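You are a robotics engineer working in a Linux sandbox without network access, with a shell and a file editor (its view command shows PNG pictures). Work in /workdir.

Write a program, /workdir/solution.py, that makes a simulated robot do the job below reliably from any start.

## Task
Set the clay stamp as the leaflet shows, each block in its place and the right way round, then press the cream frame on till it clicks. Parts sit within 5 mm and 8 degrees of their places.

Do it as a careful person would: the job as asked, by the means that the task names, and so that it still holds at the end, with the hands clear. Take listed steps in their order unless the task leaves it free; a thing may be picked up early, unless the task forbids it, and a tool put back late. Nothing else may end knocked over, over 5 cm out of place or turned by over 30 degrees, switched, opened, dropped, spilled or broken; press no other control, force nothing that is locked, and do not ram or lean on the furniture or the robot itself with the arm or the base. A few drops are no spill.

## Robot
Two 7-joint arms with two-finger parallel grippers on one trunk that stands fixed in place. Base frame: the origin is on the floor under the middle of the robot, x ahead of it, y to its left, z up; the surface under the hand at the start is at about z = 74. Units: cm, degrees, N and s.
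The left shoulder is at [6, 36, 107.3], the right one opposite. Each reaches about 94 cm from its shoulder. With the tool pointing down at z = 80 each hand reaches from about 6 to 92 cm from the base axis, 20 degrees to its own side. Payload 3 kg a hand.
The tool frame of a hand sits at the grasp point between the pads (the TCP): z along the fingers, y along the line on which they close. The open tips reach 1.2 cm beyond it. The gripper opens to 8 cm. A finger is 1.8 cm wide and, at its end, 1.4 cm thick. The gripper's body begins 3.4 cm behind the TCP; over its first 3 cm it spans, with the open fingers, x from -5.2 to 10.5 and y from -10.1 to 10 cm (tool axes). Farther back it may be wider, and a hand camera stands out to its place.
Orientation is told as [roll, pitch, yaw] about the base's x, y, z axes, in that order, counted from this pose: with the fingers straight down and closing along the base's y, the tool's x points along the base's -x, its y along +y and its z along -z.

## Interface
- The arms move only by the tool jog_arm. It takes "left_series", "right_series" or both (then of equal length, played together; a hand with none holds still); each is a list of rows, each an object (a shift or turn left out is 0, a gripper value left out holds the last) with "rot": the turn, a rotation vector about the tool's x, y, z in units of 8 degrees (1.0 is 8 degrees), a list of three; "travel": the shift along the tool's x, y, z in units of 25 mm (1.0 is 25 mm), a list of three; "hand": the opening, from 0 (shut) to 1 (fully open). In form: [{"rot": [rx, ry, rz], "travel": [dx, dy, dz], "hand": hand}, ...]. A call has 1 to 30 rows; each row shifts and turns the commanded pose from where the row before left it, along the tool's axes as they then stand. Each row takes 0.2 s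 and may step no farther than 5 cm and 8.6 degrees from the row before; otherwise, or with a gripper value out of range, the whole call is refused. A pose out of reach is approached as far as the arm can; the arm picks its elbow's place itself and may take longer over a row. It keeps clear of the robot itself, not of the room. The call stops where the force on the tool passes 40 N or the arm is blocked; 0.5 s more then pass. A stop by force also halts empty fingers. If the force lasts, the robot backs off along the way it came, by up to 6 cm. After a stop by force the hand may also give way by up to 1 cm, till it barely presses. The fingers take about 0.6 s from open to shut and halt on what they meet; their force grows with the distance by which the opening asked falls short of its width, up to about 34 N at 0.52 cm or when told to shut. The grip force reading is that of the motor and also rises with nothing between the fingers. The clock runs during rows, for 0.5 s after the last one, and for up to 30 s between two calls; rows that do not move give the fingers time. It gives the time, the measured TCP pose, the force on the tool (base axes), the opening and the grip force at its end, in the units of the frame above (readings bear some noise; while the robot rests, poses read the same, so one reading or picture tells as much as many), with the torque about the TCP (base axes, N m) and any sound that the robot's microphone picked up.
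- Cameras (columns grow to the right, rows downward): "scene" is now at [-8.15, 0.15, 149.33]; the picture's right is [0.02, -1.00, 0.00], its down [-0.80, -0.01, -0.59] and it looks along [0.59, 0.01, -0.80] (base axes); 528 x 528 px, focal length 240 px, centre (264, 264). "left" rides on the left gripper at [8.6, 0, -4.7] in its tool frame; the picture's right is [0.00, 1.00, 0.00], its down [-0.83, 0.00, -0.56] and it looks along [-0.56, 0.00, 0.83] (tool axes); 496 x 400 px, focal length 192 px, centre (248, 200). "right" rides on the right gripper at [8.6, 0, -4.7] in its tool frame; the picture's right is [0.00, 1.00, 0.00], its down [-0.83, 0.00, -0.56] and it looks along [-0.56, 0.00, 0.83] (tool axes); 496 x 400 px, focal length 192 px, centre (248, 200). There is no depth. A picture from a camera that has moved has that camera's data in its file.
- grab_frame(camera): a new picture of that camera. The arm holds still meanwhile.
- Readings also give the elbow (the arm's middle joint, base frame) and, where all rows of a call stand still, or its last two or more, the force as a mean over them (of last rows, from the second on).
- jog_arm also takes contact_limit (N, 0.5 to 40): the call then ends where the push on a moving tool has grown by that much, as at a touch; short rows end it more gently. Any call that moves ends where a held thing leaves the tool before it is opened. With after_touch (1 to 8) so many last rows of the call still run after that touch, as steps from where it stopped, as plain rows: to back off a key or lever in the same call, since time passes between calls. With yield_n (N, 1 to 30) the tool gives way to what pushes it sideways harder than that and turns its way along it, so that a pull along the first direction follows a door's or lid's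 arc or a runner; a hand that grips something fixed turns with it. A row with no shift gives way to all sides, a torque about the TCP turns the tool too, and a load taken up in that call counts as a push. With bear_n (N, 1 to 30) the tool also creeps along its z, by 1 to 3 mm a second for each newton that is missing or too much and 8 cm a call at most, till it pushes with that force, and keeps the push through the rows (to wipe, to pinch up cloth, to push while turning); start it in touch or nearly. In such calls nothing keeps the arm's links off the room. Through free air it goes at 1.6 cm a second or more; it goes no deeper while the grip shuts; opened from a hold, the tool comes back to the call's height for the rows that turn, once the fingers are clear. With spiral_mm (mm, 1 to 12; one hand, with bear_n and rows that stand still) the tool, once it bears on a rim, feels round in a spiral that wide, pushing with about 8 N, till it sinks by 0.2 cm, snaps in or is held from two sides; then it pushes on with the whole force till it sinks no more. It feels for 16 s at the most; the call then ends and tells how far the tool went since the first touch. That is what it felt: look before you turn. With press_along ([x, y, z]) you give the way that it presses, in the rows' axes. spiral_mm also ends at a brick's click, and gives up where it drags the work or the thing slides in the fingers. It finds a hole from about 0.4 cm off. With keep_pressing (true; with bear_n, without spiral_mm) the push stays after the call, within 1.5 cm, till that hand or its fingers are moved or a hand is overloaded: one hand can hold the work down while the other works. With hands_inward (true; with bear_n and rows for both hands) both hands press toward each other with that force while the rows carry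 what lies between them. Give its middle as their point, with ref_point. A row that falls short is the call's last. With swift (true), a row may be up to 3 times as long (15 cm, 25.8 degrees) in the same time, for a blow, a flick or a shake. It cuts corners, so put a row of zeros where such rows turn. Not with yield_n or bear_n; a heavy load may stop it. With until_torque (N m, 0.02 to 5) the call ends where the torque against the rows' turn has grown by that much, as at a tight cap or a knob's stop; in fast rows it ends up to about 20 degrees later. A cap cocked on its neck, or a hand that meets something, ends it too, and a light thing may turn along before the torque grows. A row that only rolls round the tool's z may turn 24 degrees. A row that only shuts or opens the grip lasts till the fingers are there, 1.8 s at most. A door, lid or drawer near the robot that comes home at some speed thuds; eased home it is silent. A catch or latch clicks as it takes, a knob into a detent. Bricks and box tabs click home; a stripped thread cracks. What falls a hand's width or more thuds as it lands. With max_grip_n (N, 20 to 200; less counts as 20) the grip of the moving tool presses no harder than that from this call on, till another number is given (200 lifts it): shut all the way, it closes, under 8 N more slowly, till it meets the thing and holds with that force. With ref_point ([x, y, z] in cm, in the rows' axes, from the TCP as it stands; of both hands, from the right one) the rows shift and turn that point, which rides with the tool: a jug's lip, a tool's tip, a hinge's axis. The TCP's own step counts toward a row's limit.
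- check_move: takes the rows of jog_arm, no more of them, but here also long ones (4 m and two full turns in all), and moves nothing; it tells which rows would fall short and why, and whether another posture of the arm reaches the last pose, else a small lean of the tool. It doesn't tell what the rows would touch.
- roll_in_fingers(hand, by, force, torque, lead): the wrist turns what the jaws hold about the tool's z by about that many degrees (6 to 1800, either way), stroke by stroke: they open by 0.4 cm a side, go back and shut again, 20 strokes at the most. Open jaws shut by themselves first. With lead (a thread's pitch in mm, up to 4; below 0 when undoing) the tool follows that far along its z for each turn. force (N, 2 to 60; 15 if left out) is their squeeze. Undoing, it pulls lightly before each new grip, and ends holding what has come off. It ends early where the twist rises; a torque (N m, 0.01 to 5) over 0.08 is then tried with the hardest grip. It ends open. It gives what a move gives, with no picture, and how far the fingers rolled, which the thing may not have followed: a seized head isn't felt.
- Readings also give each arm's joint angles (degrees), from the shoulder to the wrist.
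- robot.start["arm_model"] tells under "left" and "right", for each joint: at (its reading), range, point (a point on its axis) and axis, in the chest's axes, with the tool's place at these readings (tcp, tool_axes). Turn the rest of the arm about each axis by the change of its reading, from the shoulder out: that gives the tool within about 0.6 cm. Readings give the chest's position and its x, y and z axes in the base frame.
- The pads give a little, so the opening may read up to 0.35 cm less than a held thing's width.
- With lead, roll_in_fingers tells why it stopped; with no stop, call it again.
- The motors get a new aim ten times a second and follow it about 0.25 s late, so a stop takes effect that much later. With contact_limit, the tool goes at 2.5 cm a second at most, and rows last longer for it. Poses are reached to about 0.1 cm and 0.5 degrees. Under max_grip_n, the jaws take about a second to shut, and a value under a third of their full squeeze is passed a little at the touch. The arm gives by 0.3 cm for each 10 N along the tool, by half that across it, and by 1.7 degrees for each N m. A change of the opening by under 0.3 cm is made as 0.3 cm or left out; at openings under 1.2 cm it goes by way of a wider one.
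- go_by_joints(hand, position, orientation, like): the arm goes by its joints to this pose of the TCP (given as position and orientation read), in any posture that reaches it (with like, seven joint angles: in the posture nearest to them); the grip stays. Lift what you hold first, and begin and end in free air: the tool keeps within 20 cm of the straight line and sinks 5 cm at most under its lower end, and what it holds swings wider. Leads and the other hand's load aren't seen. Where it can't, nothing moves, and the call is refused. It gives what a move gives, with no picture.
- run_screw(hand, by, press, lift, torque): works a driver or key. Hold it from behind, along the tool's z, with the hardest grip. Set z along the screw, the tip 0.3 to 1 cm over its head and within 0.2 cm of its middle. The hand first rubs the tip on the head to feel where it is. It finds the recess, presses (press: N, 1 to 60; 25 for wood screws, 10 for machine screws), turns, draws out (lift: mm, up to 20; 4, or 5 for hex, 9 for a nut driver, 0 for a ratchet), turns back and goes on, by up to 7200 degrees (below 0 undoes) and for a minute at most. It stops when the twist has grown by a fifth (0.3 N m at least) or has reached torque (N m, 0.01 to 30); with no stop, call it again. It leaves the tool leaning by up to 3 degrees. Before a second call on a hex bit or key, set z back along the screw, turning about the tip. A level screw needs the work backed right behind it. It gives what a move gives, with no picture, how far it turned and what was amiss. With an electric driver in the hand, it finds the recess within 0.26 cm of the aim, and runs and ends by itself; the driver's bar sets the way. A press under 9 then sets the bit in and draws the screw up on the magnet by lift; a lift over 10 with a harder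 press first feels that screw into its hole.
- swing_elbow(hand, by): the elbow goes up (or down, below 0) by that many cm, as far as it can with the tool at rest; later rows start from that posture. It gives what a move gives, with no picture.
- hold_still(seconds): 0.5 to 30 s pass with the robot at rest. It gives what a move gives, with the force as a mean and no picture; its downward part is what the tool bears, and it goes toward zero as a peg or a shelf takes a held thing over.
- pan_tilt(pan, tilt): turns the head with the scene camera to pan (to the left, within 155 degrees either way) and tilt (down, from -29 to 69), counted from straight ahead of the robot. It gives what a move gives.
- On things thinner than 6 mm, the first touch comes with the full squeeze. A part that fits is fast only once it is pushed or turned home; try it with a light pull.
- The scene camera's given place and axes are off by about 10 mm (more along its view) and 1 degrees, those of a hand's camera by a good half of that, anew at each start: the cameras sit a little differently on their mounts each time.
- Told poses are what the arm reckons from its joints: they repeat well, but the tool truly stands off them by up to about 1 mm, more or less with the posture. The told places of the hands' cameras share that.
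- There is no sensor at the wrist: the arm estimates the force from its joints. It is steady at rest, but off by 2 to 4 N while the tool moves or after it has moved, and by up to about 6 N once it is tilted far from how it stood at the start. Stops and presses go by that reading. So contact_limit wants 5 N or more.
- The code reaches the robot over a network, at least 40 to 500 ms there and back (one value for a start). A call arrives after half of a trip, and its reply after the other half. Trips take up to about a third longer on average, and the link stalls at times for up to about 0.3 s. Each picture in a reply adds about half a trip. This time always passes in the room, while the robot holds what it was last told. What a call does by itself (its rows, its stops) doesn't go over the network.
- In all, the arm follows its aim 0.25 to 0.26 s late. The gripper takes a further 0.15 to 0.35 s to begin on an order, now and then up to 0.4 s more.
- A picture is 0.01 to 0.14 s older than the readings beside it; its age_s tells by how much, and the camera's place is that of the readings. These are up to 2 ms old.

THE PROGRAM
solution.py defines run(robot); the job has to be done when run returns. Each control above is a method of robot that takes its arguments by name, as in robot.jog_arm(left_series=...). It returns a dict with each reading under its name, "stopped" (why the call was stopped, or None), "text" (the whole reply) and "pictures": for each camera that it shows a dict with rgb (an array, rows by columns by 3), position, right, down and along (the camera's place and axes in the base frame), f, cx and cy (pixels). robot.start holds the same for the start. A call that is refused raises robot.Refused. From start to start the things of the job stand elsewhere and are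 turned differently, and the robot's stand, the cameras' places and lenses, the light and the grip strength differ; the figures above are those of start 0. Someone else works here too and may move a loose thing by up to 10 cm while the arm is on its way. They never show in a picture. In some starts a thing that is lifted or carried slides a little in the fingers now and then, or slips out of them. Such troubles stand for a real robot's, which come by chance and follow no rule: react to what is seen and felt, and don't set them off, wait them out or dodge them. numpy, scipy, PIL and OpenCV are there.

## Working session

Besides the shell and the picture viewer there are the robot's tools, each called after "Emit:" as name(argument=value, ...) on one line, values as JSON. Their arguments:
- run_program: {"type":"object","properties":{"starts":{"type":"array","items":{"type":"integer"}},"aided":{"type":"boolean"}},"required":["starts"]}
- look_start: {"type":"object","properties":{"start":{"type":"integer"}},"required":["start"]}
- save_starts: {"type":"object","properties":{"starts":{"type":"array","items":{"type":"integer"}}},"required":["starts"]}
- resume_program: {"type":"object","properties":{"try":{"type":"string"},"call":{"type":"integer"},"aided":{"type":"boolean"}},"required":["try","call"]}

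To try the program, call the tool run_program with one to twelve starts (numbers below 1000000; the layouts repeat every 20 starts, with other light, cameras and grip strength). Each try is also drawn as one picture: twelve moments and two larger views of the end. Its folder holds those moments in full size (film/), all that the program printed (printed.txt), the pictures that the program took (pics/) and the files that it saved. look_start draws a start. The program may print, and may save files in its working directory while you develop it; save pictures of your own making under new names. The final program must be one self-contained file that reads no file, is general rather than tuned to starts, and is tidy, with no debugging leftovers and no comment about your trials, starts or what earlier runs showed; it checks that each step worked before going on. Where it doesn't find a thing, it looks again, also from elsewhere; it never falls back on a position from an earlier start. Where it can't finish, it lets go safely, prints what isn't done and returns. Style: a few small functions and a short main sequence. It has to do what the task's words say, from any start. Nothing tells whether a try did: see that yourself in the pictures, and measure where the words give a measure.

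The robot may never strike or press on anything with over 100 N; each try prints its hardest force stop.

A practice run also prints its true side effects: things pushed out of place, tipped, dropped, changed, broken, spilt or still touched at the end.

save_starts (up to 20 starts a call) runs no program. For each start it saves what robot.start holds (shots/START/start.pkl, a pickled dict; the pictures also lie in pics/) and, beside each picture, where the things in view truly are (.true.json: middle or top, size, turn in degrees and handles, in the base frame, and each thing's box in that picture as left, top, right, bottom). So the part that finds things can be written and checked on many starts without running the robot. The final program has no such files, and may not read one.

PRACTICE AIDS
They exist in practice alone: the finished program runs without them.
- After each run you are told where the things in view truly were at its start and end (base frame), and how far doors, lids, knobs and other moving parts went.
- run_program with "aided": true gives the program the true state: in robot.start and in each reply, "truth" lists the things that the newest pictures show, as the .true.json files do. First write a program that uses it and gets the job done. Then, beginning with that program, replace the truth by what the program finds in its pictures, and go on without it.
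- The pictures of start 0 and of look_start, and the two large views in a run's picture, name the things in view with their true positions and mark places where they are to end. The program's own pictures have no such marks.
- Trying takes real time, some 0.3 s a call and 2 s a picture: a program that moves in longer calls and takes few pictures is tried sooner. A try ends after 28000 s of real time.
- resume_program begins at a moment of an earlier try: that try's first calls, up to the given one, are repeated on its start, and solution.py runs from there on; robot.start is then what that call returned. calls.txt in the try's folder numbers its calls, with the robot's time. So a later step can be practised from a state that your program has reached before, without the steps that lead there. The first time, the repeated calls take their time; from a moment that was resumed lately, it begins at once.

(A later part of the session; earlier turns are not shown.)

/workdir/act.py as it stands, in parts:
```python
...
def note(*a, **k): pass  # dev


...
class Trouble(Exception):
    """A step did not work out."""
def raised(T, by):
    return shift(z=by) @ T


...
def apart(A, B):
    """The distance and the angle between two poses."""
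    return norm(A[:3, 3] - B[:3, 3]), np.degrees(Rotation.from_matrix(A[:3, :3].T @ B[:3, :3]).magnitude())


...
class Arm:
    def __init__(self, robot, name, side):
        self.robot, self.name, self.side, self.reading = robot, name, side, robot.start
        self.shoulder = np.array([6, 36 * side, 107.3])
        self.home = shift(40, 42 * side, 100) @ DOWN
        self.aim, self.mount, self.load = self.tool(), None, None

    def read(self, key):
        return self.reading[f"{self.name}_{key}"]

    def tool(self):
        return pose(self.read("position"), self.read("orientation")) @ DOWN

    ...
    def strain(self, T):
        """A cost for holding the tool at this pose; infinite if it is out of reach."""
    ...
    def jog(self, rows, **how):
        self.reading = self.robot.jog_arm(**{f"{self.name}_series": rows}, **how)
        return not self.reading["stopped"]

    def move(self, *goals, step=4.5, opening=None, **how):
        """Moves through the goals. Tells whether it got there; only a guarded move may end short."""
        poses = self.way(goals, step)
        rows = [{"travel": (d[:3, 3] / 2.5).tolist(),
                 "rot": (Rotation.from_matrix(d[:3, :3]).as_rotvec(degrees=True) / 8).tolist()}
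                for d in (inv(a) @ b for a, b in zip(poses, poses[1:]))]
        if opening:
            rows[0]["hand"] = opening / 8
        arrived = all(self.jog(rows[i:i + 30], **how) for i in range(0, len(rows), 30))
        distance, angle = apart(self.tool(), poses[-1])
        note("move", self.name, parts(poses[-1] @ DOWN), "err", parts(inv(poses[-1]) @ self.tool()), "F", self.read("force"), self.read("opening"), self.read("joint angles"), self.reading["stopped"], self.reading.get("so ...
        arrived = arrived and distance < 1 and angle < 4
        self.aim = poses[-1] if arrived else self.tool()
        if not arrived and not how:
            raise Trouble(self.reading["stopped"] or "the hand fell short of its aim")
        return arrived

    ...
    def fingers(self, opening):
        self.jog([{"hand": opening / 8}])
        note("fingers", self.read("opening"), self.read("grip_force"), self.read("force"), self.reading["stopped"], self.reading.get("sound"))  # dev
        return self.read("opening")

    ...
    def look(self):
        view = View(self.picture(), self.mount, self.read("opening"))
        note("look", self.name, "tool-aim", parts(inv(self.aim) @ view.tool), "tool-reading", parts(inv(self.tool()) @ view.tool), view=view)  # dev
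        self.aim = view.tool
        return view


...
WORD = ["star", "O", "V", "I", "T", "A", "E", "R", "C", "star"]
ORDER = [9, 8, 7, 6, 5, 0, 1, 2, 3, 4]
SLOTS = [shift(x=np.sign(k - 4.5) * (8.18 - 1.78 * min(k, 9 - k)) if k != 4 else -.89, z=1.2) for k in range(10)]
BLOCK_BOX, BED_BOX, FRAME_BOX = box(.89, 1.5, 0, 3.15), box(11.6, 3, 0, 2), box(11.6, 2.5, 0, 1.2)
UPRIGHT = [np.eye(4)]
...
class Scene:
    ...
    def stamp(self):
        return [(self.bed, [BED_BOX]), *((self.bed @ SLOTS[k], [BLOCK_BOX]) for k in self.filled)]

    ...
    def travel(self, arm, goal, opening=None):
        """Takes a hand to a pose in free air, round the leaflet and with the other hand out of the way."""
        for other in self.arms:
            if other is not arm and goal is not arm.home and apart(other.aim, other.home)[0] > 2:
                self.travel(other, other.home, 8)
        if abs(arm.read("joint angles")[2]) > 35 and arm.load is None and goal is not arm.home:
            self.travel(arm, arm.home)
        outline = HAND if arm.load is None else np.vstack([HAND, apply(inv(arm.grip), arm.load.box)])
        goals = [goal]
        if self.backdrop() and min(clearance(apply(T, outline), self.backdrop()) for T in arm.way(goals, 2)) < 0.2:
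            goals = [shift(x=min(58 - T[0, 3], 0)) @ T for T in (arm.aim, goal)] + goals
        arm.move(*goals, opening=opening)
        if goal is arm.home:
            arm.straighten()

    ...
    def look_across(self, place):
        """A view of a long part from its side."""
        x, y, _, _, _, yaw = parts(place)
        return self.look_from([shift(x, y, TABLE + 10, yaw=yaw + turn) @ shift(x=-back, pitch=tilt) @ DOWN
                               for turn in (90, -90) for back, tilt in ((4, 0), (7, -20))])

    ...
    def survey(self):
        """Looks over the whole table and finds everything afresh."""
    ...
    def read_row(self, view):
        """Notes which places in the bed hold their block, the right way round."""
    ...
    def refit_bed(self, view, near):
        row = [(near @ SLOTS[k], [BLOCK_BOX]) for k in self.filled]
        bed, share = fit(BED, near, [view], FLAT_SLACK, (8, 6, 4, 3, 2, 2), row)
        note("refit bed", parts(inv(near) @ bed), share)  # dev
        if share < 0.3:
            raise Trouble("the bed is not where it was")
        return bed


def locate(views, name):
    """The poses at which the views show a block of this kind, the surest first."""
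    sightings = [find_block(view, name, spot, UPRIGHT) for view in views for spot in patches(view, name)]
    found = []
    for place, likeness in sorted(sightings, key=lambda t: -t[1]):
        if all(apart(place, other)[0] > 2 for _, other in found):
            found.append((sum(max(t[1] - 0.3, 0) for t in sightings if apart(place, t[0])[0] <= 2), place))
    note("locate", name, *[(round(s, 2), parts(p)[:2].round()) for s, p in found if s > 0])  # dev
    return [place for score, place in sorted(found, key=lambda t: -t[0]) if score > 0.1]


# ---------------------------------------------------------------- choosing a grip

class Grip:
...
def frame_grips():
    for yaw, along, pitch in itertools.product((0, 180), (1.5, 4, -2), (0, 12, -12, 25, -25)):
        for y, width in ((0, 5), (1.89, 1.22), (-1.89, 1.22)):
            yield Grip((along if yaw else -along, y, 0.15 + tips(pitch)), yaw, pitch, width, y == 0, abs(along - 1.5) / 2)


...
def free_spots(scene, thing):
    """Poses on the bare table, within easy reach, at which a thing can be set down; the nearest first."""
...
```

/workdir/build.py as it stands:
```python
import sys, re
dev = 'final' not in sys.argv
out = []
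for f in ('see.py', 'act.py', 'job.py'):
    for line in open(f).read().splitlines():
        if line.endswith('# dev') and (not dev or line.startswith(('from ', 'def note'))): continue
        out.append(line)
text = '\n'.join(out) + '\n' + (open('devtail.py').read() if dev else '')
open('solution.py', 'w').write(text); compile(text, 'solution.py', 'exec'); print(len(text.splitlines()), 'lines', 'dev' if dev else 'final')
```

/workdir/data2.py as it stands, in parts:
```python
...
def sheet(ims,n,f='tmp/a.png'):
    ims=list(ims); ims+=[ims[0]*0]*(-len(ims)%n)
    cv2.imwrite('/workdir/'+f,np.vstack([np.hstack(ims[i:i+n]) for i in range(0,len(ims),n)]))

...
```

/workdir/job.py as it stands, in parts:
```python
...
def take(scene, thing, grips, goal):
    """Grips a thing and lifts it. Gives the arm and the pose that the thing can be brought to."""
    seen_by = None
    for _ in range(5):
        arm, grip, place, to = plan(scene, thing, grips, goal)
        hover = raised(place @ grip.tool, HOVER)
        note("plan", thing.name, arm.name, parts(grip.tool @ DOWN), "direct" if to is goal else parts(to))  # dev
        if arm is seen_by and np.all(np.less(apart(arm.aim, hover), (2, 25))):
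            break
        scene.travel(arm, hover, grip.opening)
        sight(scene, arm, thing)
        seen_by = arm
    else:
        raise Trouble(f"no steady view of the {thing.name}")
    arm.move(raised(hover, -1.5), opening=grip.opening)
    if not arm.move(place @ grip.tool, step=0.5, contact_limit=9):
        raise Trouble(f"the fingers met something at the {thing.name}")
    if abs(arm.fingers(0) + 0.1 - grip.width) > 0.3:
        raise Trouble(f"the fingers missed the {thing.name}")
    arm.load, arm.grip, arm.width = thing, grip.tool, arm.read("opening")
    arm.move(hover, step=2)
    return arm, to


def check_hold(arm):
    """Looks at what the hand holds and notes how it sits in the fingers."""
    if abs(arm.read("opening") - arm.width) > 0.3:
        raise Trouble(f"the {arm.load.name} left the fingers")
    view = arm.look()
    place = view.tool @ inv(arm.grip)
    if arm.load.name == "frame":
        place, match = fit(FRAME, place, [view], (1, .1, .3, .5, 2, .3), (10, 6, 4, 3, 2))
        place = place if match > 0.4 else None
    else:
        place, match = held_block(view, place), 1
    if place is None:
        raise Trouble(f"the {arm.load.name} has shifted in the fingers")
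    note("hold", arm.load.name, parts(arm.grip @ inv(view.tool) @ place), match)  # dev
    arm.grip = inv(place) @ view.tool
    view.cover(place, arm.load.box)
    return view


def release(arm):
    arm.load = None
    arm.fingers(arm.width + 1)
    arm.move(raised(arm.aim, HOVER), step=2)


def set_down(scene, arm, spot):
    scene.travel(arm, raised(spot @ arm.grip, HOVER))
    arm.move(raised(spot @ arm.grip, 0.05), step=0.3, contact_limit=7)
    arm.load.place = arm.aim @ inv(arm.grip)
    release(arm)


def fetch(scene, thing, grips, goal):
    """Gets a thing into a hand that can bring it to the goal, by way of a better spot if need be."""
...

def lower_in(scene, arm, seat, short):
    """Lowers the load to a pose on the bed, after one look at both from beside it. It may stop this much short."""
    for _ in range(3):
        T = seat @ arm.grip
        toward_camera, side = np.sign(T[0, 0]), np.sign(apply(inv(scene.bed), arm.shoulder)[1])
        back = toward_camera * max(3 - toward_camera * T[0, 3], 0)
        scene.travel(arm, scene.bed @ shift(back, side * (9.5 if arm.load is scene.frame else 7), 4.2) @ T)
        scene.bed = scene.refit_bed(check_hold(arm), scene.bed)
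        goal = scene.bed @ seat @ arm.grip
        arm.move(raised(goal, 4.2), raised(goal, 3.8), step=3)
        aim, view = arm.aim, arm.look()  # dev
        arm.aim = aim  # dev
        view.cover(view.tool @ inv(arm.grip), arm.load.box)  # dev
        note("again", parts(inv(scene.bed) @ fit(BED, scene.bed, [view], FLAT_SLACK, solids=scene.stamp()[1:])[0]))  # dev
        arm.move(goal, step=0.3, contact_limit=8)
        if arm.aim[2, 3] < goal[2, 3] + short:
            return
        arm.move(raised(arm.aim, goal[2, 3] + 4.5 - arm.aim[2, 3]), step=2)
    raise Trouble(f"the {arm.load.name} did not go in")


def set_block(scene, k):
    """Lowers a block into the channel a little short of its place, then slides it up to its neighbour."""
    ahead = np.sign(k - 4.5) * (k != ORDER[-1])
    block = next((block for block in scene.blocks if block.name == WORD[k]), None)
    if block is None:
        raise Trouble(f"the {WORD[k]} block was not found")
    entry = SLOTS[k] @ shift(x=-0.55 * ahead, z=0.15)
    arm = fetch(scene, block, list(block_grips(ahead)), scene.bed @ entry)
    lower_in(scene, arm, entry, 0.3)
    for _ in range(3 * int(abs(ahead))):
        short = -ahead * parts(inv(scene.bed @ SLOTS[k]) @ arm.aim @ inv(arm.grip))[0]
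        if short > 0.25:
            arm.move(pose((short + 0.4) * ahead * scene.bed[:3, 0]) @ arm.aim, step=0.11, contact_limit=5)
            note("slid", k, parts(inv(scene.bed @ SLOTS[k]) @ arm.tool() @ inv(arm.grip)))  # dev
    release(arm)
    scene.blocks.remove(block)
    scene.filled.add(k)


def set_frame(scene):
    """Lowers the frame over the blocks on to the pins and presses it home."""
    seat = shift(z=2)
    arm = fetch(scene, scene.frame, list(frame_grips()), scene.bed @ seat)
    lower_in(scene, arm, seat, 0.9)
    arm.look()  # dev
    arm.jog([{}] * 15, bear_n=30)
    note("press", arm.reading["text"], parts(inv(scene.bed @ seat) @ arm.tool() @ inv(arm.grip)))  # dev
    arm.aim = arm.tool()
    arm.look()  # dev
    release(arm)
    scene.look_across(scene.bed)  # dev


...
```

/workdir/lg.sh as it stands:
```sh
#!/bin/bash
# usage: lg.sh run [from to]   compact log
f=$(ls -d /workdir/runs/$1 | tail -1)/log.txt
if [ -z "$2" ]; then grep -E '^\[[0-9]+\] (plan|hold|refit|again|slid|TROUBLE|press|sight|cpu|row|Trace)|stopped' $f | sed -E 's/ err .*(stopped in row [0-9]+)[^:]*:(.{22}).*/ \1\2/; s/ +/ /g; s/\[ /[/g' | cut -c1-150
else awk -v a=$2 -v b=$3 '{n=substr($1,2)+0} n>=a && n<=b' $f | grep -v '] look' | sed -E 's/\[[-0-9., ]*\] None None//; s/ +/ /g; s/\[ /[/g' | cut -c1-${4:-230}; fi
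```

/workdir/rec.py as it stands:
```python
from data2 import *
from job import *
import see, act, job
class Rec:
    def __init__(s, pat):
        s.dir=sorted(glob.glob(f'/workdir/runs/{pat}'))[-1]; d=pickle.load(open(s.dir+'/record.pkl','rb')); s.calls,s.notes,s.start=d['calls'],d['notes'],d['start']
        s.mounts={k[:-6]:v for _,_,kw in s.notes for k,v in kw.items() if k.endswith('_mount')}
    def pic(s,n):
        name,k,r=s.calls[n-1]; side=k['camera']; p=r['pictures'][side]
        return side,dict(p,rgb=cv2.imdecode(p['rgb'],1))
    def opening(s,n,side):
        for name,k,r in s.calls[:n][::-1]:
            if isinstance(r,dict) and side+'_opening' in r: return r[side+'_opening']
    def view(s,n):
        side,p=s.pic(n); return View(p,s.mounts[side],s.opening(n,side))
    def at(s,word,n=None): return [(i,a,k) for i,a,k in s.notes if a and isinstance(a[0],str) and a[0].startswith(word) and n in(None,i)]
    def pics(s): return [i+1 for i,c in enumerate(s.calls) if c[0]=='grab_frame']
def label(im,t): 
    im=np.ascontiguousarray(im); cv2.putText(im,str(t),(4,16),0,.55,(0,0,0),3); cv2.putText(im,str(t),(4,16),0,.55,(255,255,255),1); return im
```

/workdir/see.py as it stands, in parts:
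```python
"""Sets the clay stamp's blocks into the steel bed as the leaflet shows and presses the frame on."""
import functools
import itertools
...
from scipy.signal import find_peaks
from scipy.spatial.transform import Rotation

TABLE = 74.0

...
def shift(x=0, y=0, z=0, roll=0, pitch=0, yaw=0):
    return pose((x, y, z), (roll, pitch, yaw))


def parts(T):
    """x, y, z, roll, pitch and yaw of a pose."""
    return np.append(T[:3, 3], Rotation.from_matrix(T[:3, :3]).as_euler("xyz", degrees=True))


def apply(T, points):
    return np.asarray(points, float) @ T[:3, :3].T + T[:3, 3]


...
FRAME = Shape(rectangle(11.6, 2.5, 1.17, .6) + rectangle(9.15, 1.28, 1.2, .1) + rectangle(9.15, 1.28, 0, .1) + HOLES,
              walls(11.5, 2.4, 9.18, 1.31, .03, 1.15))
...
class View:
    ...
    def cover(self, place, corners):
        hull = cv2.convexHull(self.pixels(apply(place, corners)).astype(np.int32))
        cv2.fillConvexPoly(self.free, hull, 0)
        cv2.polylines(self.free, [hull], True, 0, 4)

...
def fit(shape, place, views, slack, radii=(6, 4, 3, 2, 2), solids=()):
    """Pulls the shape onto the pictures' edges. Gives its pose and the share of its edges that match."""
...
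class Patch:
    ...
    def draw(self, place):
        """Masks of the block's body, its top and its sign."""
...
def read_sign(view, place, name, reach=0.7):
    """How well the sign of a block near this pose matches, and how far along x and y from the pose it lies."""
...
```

```bash
cd /workdir && ls runs; ./lg.sh '011*' 0 999 260 | tail -40; cat v12.py; cat data2.py
```

```text
002_start0
003_start0
004_start0
005_start0
005_start1
005_start2
005_start3
005_start4
005_start5
005_start6
005_start7
005_start8
005_start9
006_start10
006_start11
006_start12
006_start13
006_start14
006_start15
006_start16
006_start17
006_start18
006_start19
007_start0
008_start13
009_start13
010_start0
010_start13
011_start13
[102] locate V
[102] locate I (np.float64(0.11), array([95., 39.]))
[102] locate T
[102] blocks star [90.92 -42.78 168.33] star [92.34 60.97 21.06] I [95.06 39. 118.17]
[102] TROUBLE no hand can take the star
[103] move left [40. 42. 100. 0. 0. 0.] err [-0.01 0.03 -0.06 -0.1 0.1 0.1 ] F [-0.2, -0.8, 0.4] 7.98 
[105] move right [55.3 3.18 83.91 0.18 -0.07 -168.89] err [-0.07 0. -0.03 -0.02 -0.03 -0.09] F [1.1, -0.3, 1.4] 7.96 
[107] move right [40. -42. 100. 0. 0. 0.] err [-0.05 -0.18 -0.01 -0.4 -0.2 -0.3 ] F [1.2, 1.7, -1.5] 7.96 
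[108] move left [48.6 23.89 104.56 0. 26.29 0. ] err [-0.07 -0.06 -0.02 0.24 -0.19 -0.09] F [0.4, 0.0, -0.3] 7.98 
[110] move left [65.92 18.93 103.21 -0. 11.69 0. ] err [-0.16 0.01 0.02 0.16 0.21 -0.29] F [-1.6, 0.9, -0.1] 7.98 
[112] move left [57.06 12.16 97.77 -0. -8.28 0. ] err [-0.22 -0.04 0.1 0.17 -0.02 -0.2 ] F [-0.1, -0.5, -0.3] 7.98 
[114] move left [40. 42. 100. 0. 0. -0.] err [-0.09 -0.16 0.09 0.6 -0.5 -0.2 ] F [-0.3, 0.5, -0.2] 7.98 
[115] move right [48.16 -22.93 103.46 0. 23.11 0. ] err [0.05 -0.07 -0.04 0.16 -0.11 -0.37] F [0.4, -1.6, -0.5] 7.96 
[117] move right [66.88 -18.06 103.03 -0. 10.05 -0. ] err [0.05 -0.13 0. -0.25 0.15 -0.3 ] F [-0.2, 0.8, 0.4] 7.96 
[119] move right [59.72 -10.26 99.37 -0. -11.73 -0. ] err [0. -0.15 0.04 -0.24 -0.07 -0.2 ] F [-0.9, -0.5, 0.2] 7.96 
[120] leaflet [80.43 -12.9 74. 0. 0. -80.62] 0.55
[121] move right [55.27 2.91 84. 0. 0. -168.99] err [-0.07 0.11 0.05 0.1 -0.1 -0.49] F [-0.3, 0.2, 1.0] 7.96 
[122] refit bed [-0.2 -0.09 0. 0. 0. -0.08] 0.47
[122] row star 0.65 0.64 -0.20 -0.20 True
[122] row O 0.65 0.65 -0.25 -0.15 True
[122] row V 0.62 0.39 -0.25 -0.30 True
[122] row I 0.78 0.77 -0.25 -0.50 True
[122] row T 0.71 0.52 -0.20 -0.05 True
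[122] row A 0.76 0.31 -0.35 -0.15 True
[122] row E 0.82 0.53 -0.45 -0.35 False
[122] row R 0.70 0.46 -0.40 -0.15 True
[122] row C 0.69 0.40 -0.45 -0.15 False
[122] row star 0.63 0.63 -0.45 -0.15 False
[122] bed [51.47 1.97 74. 0. 0. 100.93] frame [51.68 1.73 75.76 -5. 1.79 100.4 ]
[122] locate star (np.float64(1.0), array([91., -43.])) (np.float64(0.29), array([92., 61.]))
[122] locate C
[122] locate E
[122] blocks star [90.78 -42.74 -1.09]
[122] TROUBLE no hand can take the star
[123] move left [40. 42. 100. 0. 0. -0.] err [-0.1 -0.11 0.18 0.2 -0.1 -0.2 ] F [-0.8, 0.4, 0.0] 7.98 
[125] move right [55.25 2.82 83.95 -0.08 -0.06 -168.66] err [-0.05 0.06 -0. 0.02 -0.04 -0.06] F [-0.1, 0.3, 0.8] 7.96 
[127] move left [40. 42. 100. -0. 0. 0.] err [-0.08 -0.09 0.07 0.2 -0.1 -0.2 ] F [-0.8, 0.5, -1.3] 7.98 
[128] move right [40. -42. 100. -0. 0. -0.] err [0.05 -0.04 -0.03 -0.2 0.1 0.2 ] F [-0.1, 1.0, -0.2] 7.96 
[129] straighten [0.2, -31.6, -10.7, 160.4, -7.4, 50.6, -4.3] [-0.05 -0.04 0.01 0.2 -0.3 -0. ]
[129] cpu 31.70
from rec import *
r=Rec('011_start13'); B=shift(51.5,1.7,74,yaw=101.3)
for n in (29,31,33):
    v=r.view(n); print(n,apply(inv(B),v.camera[:3,3]),' '.join('%s %.2f(%.2f,%.2f)'%(name[0],*read_sign(v,B@SLOTS[k],name)) for k,name in enumerate(WORD)))
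    G=shift(-1.5,0,1.35)@DOWN; P=v.tool@inv(G); Q,m=fit(FRAME,P,[v],(1, .1, .3, .5, 2, .3), (10, 6, 4, 3, 2)); print(parts(inv(P)@Q),m,parts(inv(B)@Q))
v=r.view(55)
for z in (2,2.1,2.5,2.9):
    Q,m=fit(FRAME,B@shift(z=z),[v],(.05,.05,.5,.1,2,.1),solids=[(B@S,[BLOCK_BOX]) for S in SLOTS]); print(z,parts(inv(B)@Q),m)
print(fit(BED,B,[v],FLAT_SLACK,solids=[(B@shift(z=2),[FRAME_BOX])]))
import pickle,glob,sys,time
from see import *
np.set_printoptions(suppress=True,linewidth=200,precision=2)
def survey(s): return pickle.load(open(glob.glob(f'/workdir/runs/00[56]_start{s}/explore.pkl')[0],'rb'))
def truth(d):
    th={}
    for r in d.values():
        for t in r['truth']: th[(t['name'],tuple(t['centre']))]=t
    return list(th.values())
def wrapto(a,m): return (a+m/2)%m-m/2
def sviews(d):
    vs=[];ms={}
    for side in('left','right'):
        pics=[d[f'{side}_s{k}']['pictures'][side] for k in 'BCA']
        ms[side]=calibrate(pics); vs+=[View(p,ms[side][0],8) for p in pics]
    return vs,ms
def draw(v,items=(),k=2,crop=None,solids=(),mask=False):
    im=(255*(np.clip(v.rgb[...,::-1],0,255)/255)**.8)
    if mask: im[v.free==0]=im[v.free==0]*(1,.6,1)
    im=cv2.resize(im.astype(np.uint8),None,fx=k,fy=k,interpolation=cv2.INTER_CUBIC)
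    for shape,place in items:
        if isinstance(shape,Shape): P=apply(place,shape.points); P=P[v.sees(P,[(place,shape.boxes),*solids])]
        else: P=apply(place,shape)
        for u,w in (v.pixels(P)+.5)*k-.5: cv2.circle(im,(int(round(u*8)),int(round(w*8))),6,(0,255,0),-1,cv2.LINE_AA,3)
    if crop is not None:
        c,(w,h)=crop; u,t=((v.pixels(np.array(c,float))+.5)*k); im=cv2.getRectSubPix(im,(w,h),(float(u),float(t)))
    return np.ascontiguousarray(im[::-1,::-1])
def sheet(ims,n,f='tmp/a.png'):
    ims=list(ims); ims+=[ims[0]*0]*(-len(ims)%n)
    cv2.imwrite('/workdir/'+f,np.vstack([np.hstack(ims[i:i+n]) for i in range(0,len(ims),n)]))

def overlay(v,name,P,w=240):
    p=Patch(v,name,apply(P,(0,0,1.5))); k=w/p.size.max(); big=lambda a:cv2.resize(a,None,fx=k,fy=k,interpolation=cv2.INTER_CUBIC)
    (x,y),(a,b)=p.corner,p.size
    im=big((255*(np.clip(v.rgb[y:y+b,x:x+a,::-1],0,255)/255)**.7*(1-(1-p.valid[...,None])*(0,.25,0))).astype(np.uint8))
    e=(big(p.draw(P)[0])>.5).astype(np.uint8); im[(e-cv2.erode(e,np.ones((3,3))))>0]=(0,255,0)
    out=np.zeros((w,w,3),np.uint8); out[:im.shape[0],:im.shape[1]]=im[:w,:w]
    return np.ascontiguousarray(out[::-1,::-1])
```

```bash
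cd /workdir && ls runs/011* runs/011*/pics runs/011*/film | head -80; cat runs/010*/calls.txt | tail -5; cat shots/13/pics/000_scene.true.json | head -60
```

```text
runs/011_start13:
calls.txt
film
film.png
log.txt
pics
printed.txt
record.pkl
solution.py

runs/011_start13/film:
00_0s.png
01_29s.png
02_69s.png
03_94s.png
04_135s.png
05_176s.png
06_248s.png
07_317s.png
08_434s.png
09_548s.png
10_715s.png
11_754s.png

runs/011_start13/pics:
358_left.json
358_left.png
360_left.json
360_left.png
362_left.json
362_left.png
365_right.json
365_right.png
367_right.json
367_right.png
369_right.json
369_right.png
372_right.json
372_right.png
374_right.json
374_right.png
376_right.json
376_right.png
382_right.json
382_right.png
384_right.json
384_right.png
386_right.json
386_right.png
388_right.json
388_right.png
393_left.json
393_left.png
395_right.json
395_right.png
398_left.json
398_left.png
400_left.json
400_left.png
402_left.json
402_left.png
405_right.json
405_right.png
407_right.json
407_right.png
409_right.json
409_right.png
412_right.json
412_right.png
414_left.json
414_left.png
416_right.json
416_right.png
419_left.json
419_left.png
421_left.json
421_left.png
423_left.json
423_left.png
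426_right.json
397 637.5 s grab_frame
398 638.5 s jog_arm
399 638.7 s grab_frame
400 639.7 s jog_arm
401 643.0 s jog_arm
{"time_s": 0.0, "things": [{"name": "steel stamp bed", "centre": [51.5, 1.7, 75.6], "size": [23.2, 6.0, 3.2], "yaw": 101.0, "tilt": 0, "foot_top_z": [74.0, 77.2], "box": [224, 260, 287, 285]}, {"name": "star block", "centre": [64.4, 18.0, 75.6], "size": [1.8, 3.0, 3.2], "yaw": -28.0, "tilt": 0, "foot_top_z": [74.0, 77.1], "box": [211, 244, 220, 253]}, {"name": "letter block", "centre": [45.8, -34.9, 75.6], "size": [1.8, 3.0, 3.2], "yaw": -23.0, "tilt": 0, "foot_top_z": [74.0, 77.1], "box": [350, 277, 360, 287]}, {"name": "letter block", "centre": [43.4, 14.2, 75.6], "size": [1.8, 3.0, 3.2], "yaw": 8.0, "tilt": 0, "foot_top_z": [74.0, 77.1], "box": [216, 286, 225, 295]}, {"name": "letter block", "centre": [63.2, -30.7, 75.6], "size": [1.8, 3.0, 3.2], "yaw": 40.0, "tilt": 0, "foot_top_z": [74.0, 77.1], "box": [329, 243, 338, 253]}, {"name": "letter block", "centre": [60.3, 31.5, 75.6], "size": [1.8, 3.0, 3.2], "yaw": -97.0, "tilt": 0, "foot_top_z": [74.0, 77.1], "box": [177, 251, 185, 261]}, {"name": "letter block", "centre": [42.4, -7.8, 75.6], "size": [1.8, 3.0, 3.2], "yaw": -55.0, "tilt": 0, "foot_top_z": [74.0, 77.1], "box": [277, 286, 287, 297]}, {"name": "letter block", "centre": [61.1, 25.1, 75.6], "size": [1.8, 3.0, 3.2], "yaw": 151.0, "tilt": 0, "foot_top_z": [74.0, 77.1], "box": [192, 250, 202, 259]}, {"name": "letter block", "centre": [53.8, -28.9, 75.6], "size": [1.8, 3.0, 3.2], "yaw": 15.0, "tilt": 0, "foot_top_z": [74.0, 77.1], "box": [329, 261, 339, 270]}, {"name": "letter block", "centre": [43.9, 35.3, 75.6], "size": [1.8, 3.0, 3.2], "yaw": -140.0, "tilt": 0, "foot_top_z": [74.0, 77.1], "box": [156, 285, 167, 296]}, {"name": "star block",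 "centre": [48.1, -28.2, 75.6], "size": [1.8, 3.0, 3.2], "yaw": -90.0, "tilt": 0, "foot_top_z": [74.0, 77.1], "box": [332, 272, 340, 282]}, {"name": "keeper frame", "centre": [66.5, 1.7, 75.8], "size": [23.2, 5.0, 1.2], "yaw": -111.0, "tilt": 0, "foot_top_z": [75.2, 76.4], "box": [227, 232, 283, 254]}, {"name": "frame rest", "centre": [66.5, 1.7, 74.6], "size": [15.0, 6.8, 1.2], "yaw": -111.0, "tilt": 0, "foot_top_z": [74.0, 75.2], "box": [236, 238, 274, 256]}, {"name": "stamp leaflet", "centre": [89.6, -11.7, 87.3], "size": [42.0, 19.3, 26.5], "yaw": -80.0, "tilt": 0, "foot_top_z": [74.0, 100.5], "box": [233, 152, 332, 230]}]}
```

```bash
cd /workdir && ./lg.sh '011*' 20 36 330; python v12.py; python -c "
from rec import *
r=Rec('011_start13')
for i in (31,32,33): 
    c=r.calls[i-1]; print(i,c[0],{k:v for k,v in c[2].items() if k not in('pictures',)} if i==32 else '')
sheet([label(draw(r.view(n),k=1.5),n) for n in (25,29,31,33) if r.calls[n-1][0]=='grab_frame'],2)
print(r.pics())
"
```

```text
[20] move right [65.83 0.51 82.32 0.44 -0.07 69.43] err [-0.02 0.09 -0.05 -0.06 -0.13 -0.08] F [-0.2, 0.7, 1.5] 6.95 
[21] sight frame [66.59 1.67 75.25 0.29 0.04 69.56] 0.78
[21] plan frame right [-1.5 0. 1.35 0. 0. 0. ] direct
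[22] move right [66.07 0.26 80.7 0.29 0.04 69.56] err [-0.02 0.07 -0. 0.19 -0.24 -0.44] F [0.2, 0.9, -0.5] 6.95 
[23] move right [66.07 0.26 76.6 0.29 0.04 69.56] err [0.02 0.07 -0.03 0.19 -0.24 -0.44] F [0.2, 0.4, 1.3] 6.95 
[24] fingers 4.95 33.80 
[25] move right [66.07 0.26 82.2 0.29 0.04 69.56] err [0.03 0. 0.09 0.09 -0.14 -0.44] F [1.7, 0.7, -1.5] 4.95 
[26] move right [42.86 -3.16 81.55 0. 0. 101.47] err [0.09 0.08 0.1 0.4 0.1 -0.23] F [0.6, 0.2, -0.1] 4.95 
[27] hold frame [0.04 -0.03 -0.03 0.07 0.15 -0.28] 0.65
[27] refit bed [0.07 -0.18 0. 0. 0. -0.02] 0.35
[28] move right [52.02 0.26 81.17 -0.07 -0.15 101.72] err [-0.02 0. -0.01 -0.07 0.15 0.02] F [0.3, -0.8, 0.5] 4.95 
[29] again [0. 0. 0. 0. 0. -0.]
[30] move right [52.02 0.26 77.37 -0.07 -0.15 101.72] err [-0.04 0.09 -0.86 -0.17 0.05 -0.18] F [0.6, -1.8, 0.4] 4.95 [26.8, 34.5, 10.8, 118.0, -12.5, 28.7, -55.1] stopped in row 12 (right hand): the force on the tool changed by as much as was asked; the commanded pose now lies on the row's line, as far along as the tool got Non
[32] press time_s: 572.2
[34] fingers 5.96 0.10 
[35] move right [51.94 0.21 83.08 0.24 -0.07 101.61] err [-0.08 -0.01 1.1 0.03 -0.03 -0.09] F [0.2, -0.4, 0.0] 5.96 
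[35] TROUBLE the hand fell short of its aim
[36] move left [40. 42. 100. 0. 0. 0.] err [0. -0.07 -0.01 0.2 -0.1 0.4 ] F [-0.7, 0.4, -0.3] 7.98 
29 [-9.82 -0.65 11.8 ] s 0.21(-0.05,-0.20) O 0.73(-0.05,-0.10) V 0.88(-0.10,-0.25) I 0.85(-0.05,-0.20) T 0.81(-0.05,-0.15) A 0.83(-0.15,-0.15) E 0.76(-0.50,-0.15) R 0.87(-0.15,-0.20) C 0.91(-0.20,-0.15) s 0.57(-0.10,-0.15)
[ 0.03 -0.03 -0.03  0.03  0.18 -0.26] 0.682145269773728 [ 0.01 -0.29  5.8   0.06  0.19  0.04]
31 [-9.81 -0.6   8.8 ] s 0.84(0.00,-0.25) O 0.80(0.05,-0.20) V 0.90(0.00,-0.25) I 0.85(0.00,-0.20) T 0.84(0.05,-0.20) A 0.67(-0.10,-0.20) E 0.60(-0.70,-0.25) R 0.89(-0.15,-0.20) C 0.93(-0.15,-0.20) s 0.54(-0.05,-0.20)
[ 0.03 -0.03 -0.03  0.04  0.14 -0.25] 0.6725033799483936 [ 0.03 -0.21  2.82  0.15  0.08  0.22]
33 [-9.85 -0.53  8.09] s 0.82(0.00,-0.20) O 0.76(0.05,-0.20) V 0.86(0.00,-0.25) I 0.81(-0.05,-0.25) T 0.48(0.05,-0.30) A 0.30(-0.05,-0.20) E 0.55(-0.70,-0.20) R 0.79(-0.10,-0.20) C 0.84(-0.15,-0.20) s 0.71(0.10,-0.15)
[ 0.03 -0.03  0.01 -0.04  0.01 -0.15] 0.5602165273062609 [-0.02 -0.15  2.14  0.2  -0.06  0.16]
2 [-0.06 -0.07  2.04  0.02  0.31  0.02] 0.7450015986914399
2.1 [-0.03 -0.11  2.09  0.02  0.21  0.  ] 0.7777871155110427
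2.5 [-0.01 -0.02  2.39  0.   -0.85  0.01] 0.2611845470071637
2.9 [-0.01 -0.01  2.83  0.    1.06  0.01] 0.14758271898861303
(array([[-0.19, -0.98,  0.  , 51.49],
       [ 0.98, -0.19,  0.  ,  1.7 ],
       [ 0.  ,  0.  ,  1.  , 74.  ],
       [ 0.  ,  0.  ,  0.  ,  1.  ]]), np.float64(0.4074958416163284))
31 grab_frame 
32 jog_arm {'stopped': None, 'text': "time_s: 572.2\nleft_position: [39.94, 41.91, 100.04]\nleft_orientation: [-0.1, -0.2, -0.4]\nleft_force: [-0.5, 0.7, 0.6]\nleft_mean force: [-0.57, 0.73, 0.61]\nleft_moment: [-0.04, 0.24, -0.11]\nleft_opening: 7.98\nleft_grip_force: 0.0\nleft_joint angles: [-1.4, -31.4, -9.0, 160.3, -5.8, 50.8, -5.8]\nleft_elbow: [-3.6, 37.1, 138.5]\nright_position: [51.87, 0.22, 77.52]\nright_orientation: [0.2, -0.1, 101.7]\nright_force: [-10.7, -10.5, 27.0]\nright_mean force: [-10.45, -10.24, 25.22]\nright_moment: [-0.01, 0.27, -0.04]\nright_opening: 4.95\nright_grip_force: 34.1\nright_joint angles: [26.9, 35.5, 10.6, 117.6, -12.7, 28.2, -54.8]\nright_elbow: [27.6, -23.4, 128.29]\nright joints allow a turn about the tool's z of: [220.0, -180.0]\nchest position: [-0.07, -0.01, 107.28]\nchest axes: [[1.0, 0.0, 0.0007], [0.0, 1.0, 0.0002], [-0.0007, -0.0002, 1.0]]\nhead pan, tilt: [-1.8, 49.0]\nheard: snap", 'time_s': 572.2, 'left_position': [39.94, 41.91, 100.04], 'left_orientation': [-0.1, -0.2, -0.4], 'left_force': [-0.5, 0.7, 0.6], 'left_mean force': [-0.57, 0.73, 0.61], 'left_moment': [-0.04, 0.24, -0.11], 'left_opening': 7.98, 'left_grip_force': 0.0, 'left_joint angles': [-1.4, -31.4, -9.0, 160.3, -5.8, 50.8, -5.8], 'left_elbow': [-3.6, 37.1, 138.5], 'right_position': [51.87, 0.22, 77.52], 'right_orientation': [0.2, -0.1, 101.7], 'right_force': [-10.7, -10.5, 27.0], 'right_mean force': [-10.45, -10.24, 25.22], 'right_moment': [-0.01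, 0.27, -0.04], 'right_opening': 4.95, 'right_grip_force': 34.1, 'right_joint angles': [26.9, 35.5, 10.6, 117.6, -12.7, 28.2, -54.8], 'right_elbow': [27.6, -23.4, 128.29], "right joints allow a turn about the tool's z of": [220.0, -180.0], 'chest position': [-0.07, -0.01, 107.28], 'chest axes': [[1.0, 0.0, 0.0007], [0.0, 1.0, 0.0002], [-0.0007, -0.0002, 1.0]], 'head pan, tilt': [-1.8, 49.0], 'heard': 'snap'}
33 grab_frame 
[4, 6, 8, 11, 13, 15, 17, 19, 21, 27, 29, 31, 33, 37, 39, 42, 44, 46, 49, 51, 53, 55, 57, 59, 62, 64, 66, 69, 72, 76, 78, 80, 82, 85, 87, 89, 93, 96, 100, 102, 104, 106, 109, 111, 113, 116, 118, 120, 122, 124, 126]
```

View /workdir/tmp/a.png

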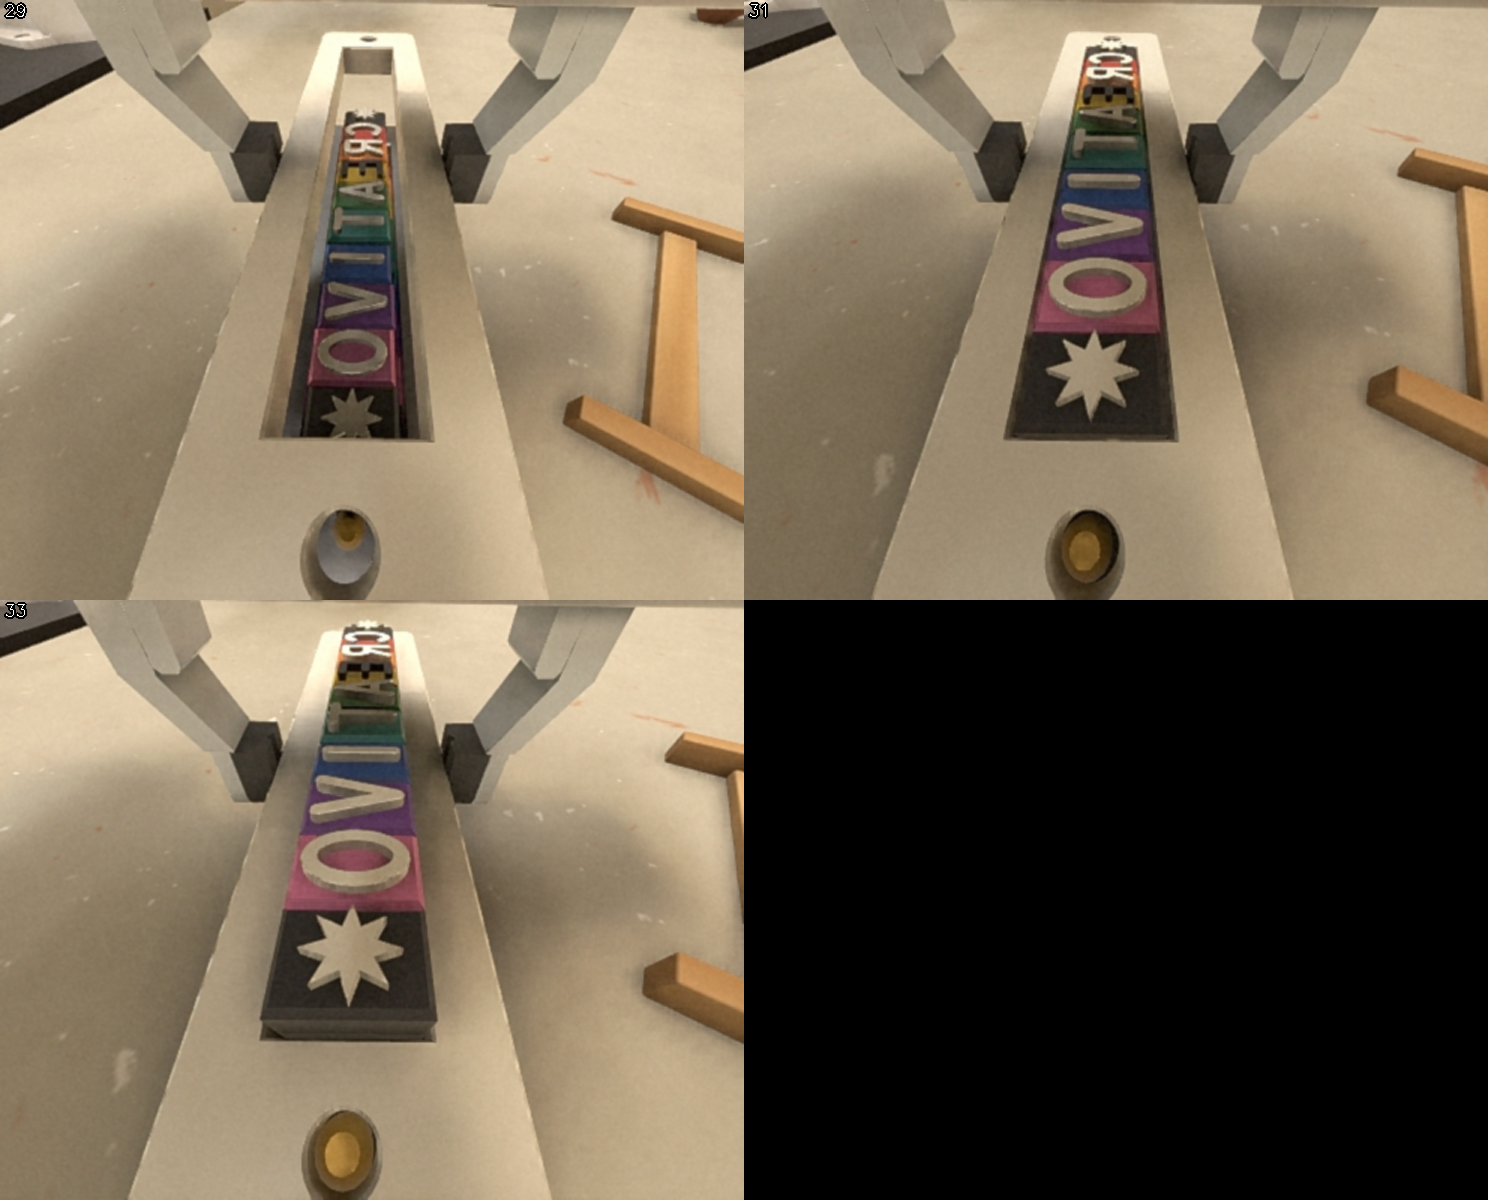

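```bash
cd /workdir && python - <<'E'
import re
a=open('act.py').read()
a=a.replace('''        self.aim, self.mount, self.load = self.tool(), None, None
''','''        self.aim, self.mount, self.load, self.clicked = self.tool(), None, None, False
''')
a=a.replace('''        self.reading = self.robot.jog_arm(**{f"{self.name}_series": rows}, **how)
        return''','''        self.reading = self.robot.jog_arm(**{f"{self.name}_series": rows}, **how)
        self.clicked |= any(sound in str(self.reading.get("heard")) for sound in ("snap", "click"))
        return''')
a=a.replace('self.reading.get("sound")','self.reading.get("heard")')
a=a.replace('''        arm.move(*goals, opening=opening)
''','''        arm.move(*goals, step=3 if arm.load else 4.5, opening=opening)
''')
a=a.replace('''BLOCK_BOX, BED_BOX''','''SEAT = shift(z=2.1)
BLOCK_BOX, BED_BOX''',1)
a=a.replace('''        return bed


def locate''','''        return bed

    def bed_by_signs(self, view):
        """The bed's pose from the signs of the full row, as they are seen through the held frame's window."""
        signs = [(slot[0, 3], *read_sign(view, self.bed @ slot, name)) for name, slot in zip(WORD, SLOTS) if name != "E"]
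        note("signs", np.array(signs)[:, 1:].T.round(2).tolist())  # dev
        along, _, dx, dy = np.reshape([sign for sign in signs if sign[1] > 0.6], (-1, 4)).T
        if len(along) < 4:
            raise Trouble("the row is not where it was")
        slope, across = siegelslopes(dy, along)
        nearest = np.argsort(abs(along - apply(inv(self.bed), view.camera[:3, 3])[0]))[:4]
        note("refit by signs", dx[nearest].mean(), across, np.degrees(slope))  # dev
        return self.bed @ shift(dx[nearest].mean(), across, yaw=np.degrees(slope))


def locate''')
open('act.py','w').write(a)
s=open('see.py').read()
s=s.replace('''from scipy.spatial.transform import Rotation
''','''from scipy.spatial.transform import Rotation
from scipy.stats import siegelslopes
''').replace('import functools','import contextlib\nimport functools')
open('see.py','w').write(s)
j=open('job.py').read()
j=j.replace('''    if abs(arm.fingers(0) + 0.1 - grip.width) > 0.3:
        raise''','''    if abs(arm.fingers(0) + 0.1 - grip.width) > 0.3:
        arm.fingers(grip.opening)
        raise''')
i=j.index('def lower_in'); k=j.index('def set_block')
j=j[:i]+'''def line_up(scene, arm, seat):
    """Takes the bed's pose and the load's from one picture: from over the row for the frame, else from beside it."""
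    T = seat @ arm.grip
    if arm.load is scene.frame:
        scene.travel(arm, raised(scene.bed @ T, 4.6))
        scene.bed = scene.bed_by_signs(check_hold(arm))
    else:
        toward_camera, side = np.sign(T[0, 0]), np.sign(apply(inv(scene.bed), arm.shoulder)[1])
        scene.travel(arm, scene.bed @ shift(toward_camera * max(3 - toward_camera * T[0, 3], 0), 7 * side, 4.2) @ T)
        view = check_hold(arm)
        view.cover(view.tool @ inv(arm.grip), BLOCK_BOX)
        scene.bed = scene.refit_bed(view, scene.bed)


def lower_in(scene, arm, seat, short):
    """Lowers the load to a pose on the bed. It may stop this much short."""
    for _ in range(3):
        line_up(scene, arm, seat)
        goal = scene.bed @ seat @ arm.grip
        arm.move(raised(goal, 4.2), raised(goal, 3.7), step=3)
        arm.move(goal, step=0.3, contact_limit=8)
        note("lowered", parts(inv(scene.bed @ seat) @ arm.tool() @ inv(arm.grip)))  # dev
        if arm.aim[2, 3] < goal[2, 3] + short:
            return
        arm.look()  # dev
        arm.move(raised(arm.aim, goal[2, 3] + 4.5 - arm.aim[2, 3]), step=2)
    raise Trouble(f"the {arm.load.name} did not go in")


'''+j[k:]
j=j.replace('''    arm.grip = inv(place) @ view.tool
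    view.cover(place, arm.load.box)
''','''    arm.grip = inv(place) @ view.tool
''')
i=j.index('def set_frame')
j=j[:i]+'''def press(arm):
    arm.move(raised(arm.aim, -2.9), step=0.1, contact_limit=32)


def set_frame(scene):
    """Lowers the frame over the blocks on to the pins and presses it home."""
    arm = fetch(scene, scene.frame, list(frame_grips()), scene.bed @ SEAT)
    arm.clicked = False
    lower_in(scene, arm, SEAT, 1.1)
    press(arm)
    note("press", arm.clicked, parts(inv(scene.bed @ SEAT) @ arm.tool() @ inv(arm.grip)))  # dev
    release(arm)
    view = scene.look_across(scene.bed)
    place, share = fit(FRAME, scene.bed @ SEAT, [view], (.3, .3, .3, .5, 1, 1), solids=scene.stamp()[1:])
    note("press seen", parts(inv(scene.bed @ SEAT) @ place), share)  # dev


def let_go(scene):
    """Raises the hands and puts down what they hold."""
    for arm in scene.arms:
        if arm.aim[2, 3] < TABLE + 8:
            arm.move(raised(arm.aim, TABLE + 8.5 - arm.aim[2, 3]), step=2)
        if arm.load and abs(arm.read("opening") - arm.width) < 0.3:
            spot = next(T for T in free_spots(scene, arm.load) if arm.strain(T @ arm.grip) < np.inf)
            set_down(scene, arm, spot)
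        arm.load = None


def set_stamp(scene):
    scene.survey()
    for k in ORDER:
        if k not in scene.filled:
            set_block(scene, k)
    view = scene.look_across(scene.bed)
    scene.bed = scene.refit_bed(view, scene.bed)
    scene.read_row(view)
    if len(scene.filled) < 10:
        raise Trouble("the row is not right")
    set_frame(scene)


def run(robot):
    scene = Scene(robot)
    for _ in range(8):
        try:
            let_go(scene)
            set_stamp(scene)
            break
        except (Trouble, robot.Refused) as trouble:
            print(trouble)
            note("TROUBLE", trouble)  # dev
            [arm.look() for arm in scene.arms if apart(arm.aim, arm.home)[0] > 3 and arm.mount is not None]  # dev
    with contextlib.suppress(Trouble, robot.Refused):
        let_go(scene)
        for arm in scene.arms:
            scene.travel(arm, arm.home, 8)
'''
open('job.py','w').write(j)
E
python build.py; sed -i 's/(plan|hold|refit|again|slid|TROUBLE|press|sight|cpu|row|Trace)/(plan|hold|refit|lowered|signs|slid|TROUBLE|press|sight|cpu|row|Trace)/' lg.sh
```

```text
1000 lines dev
```

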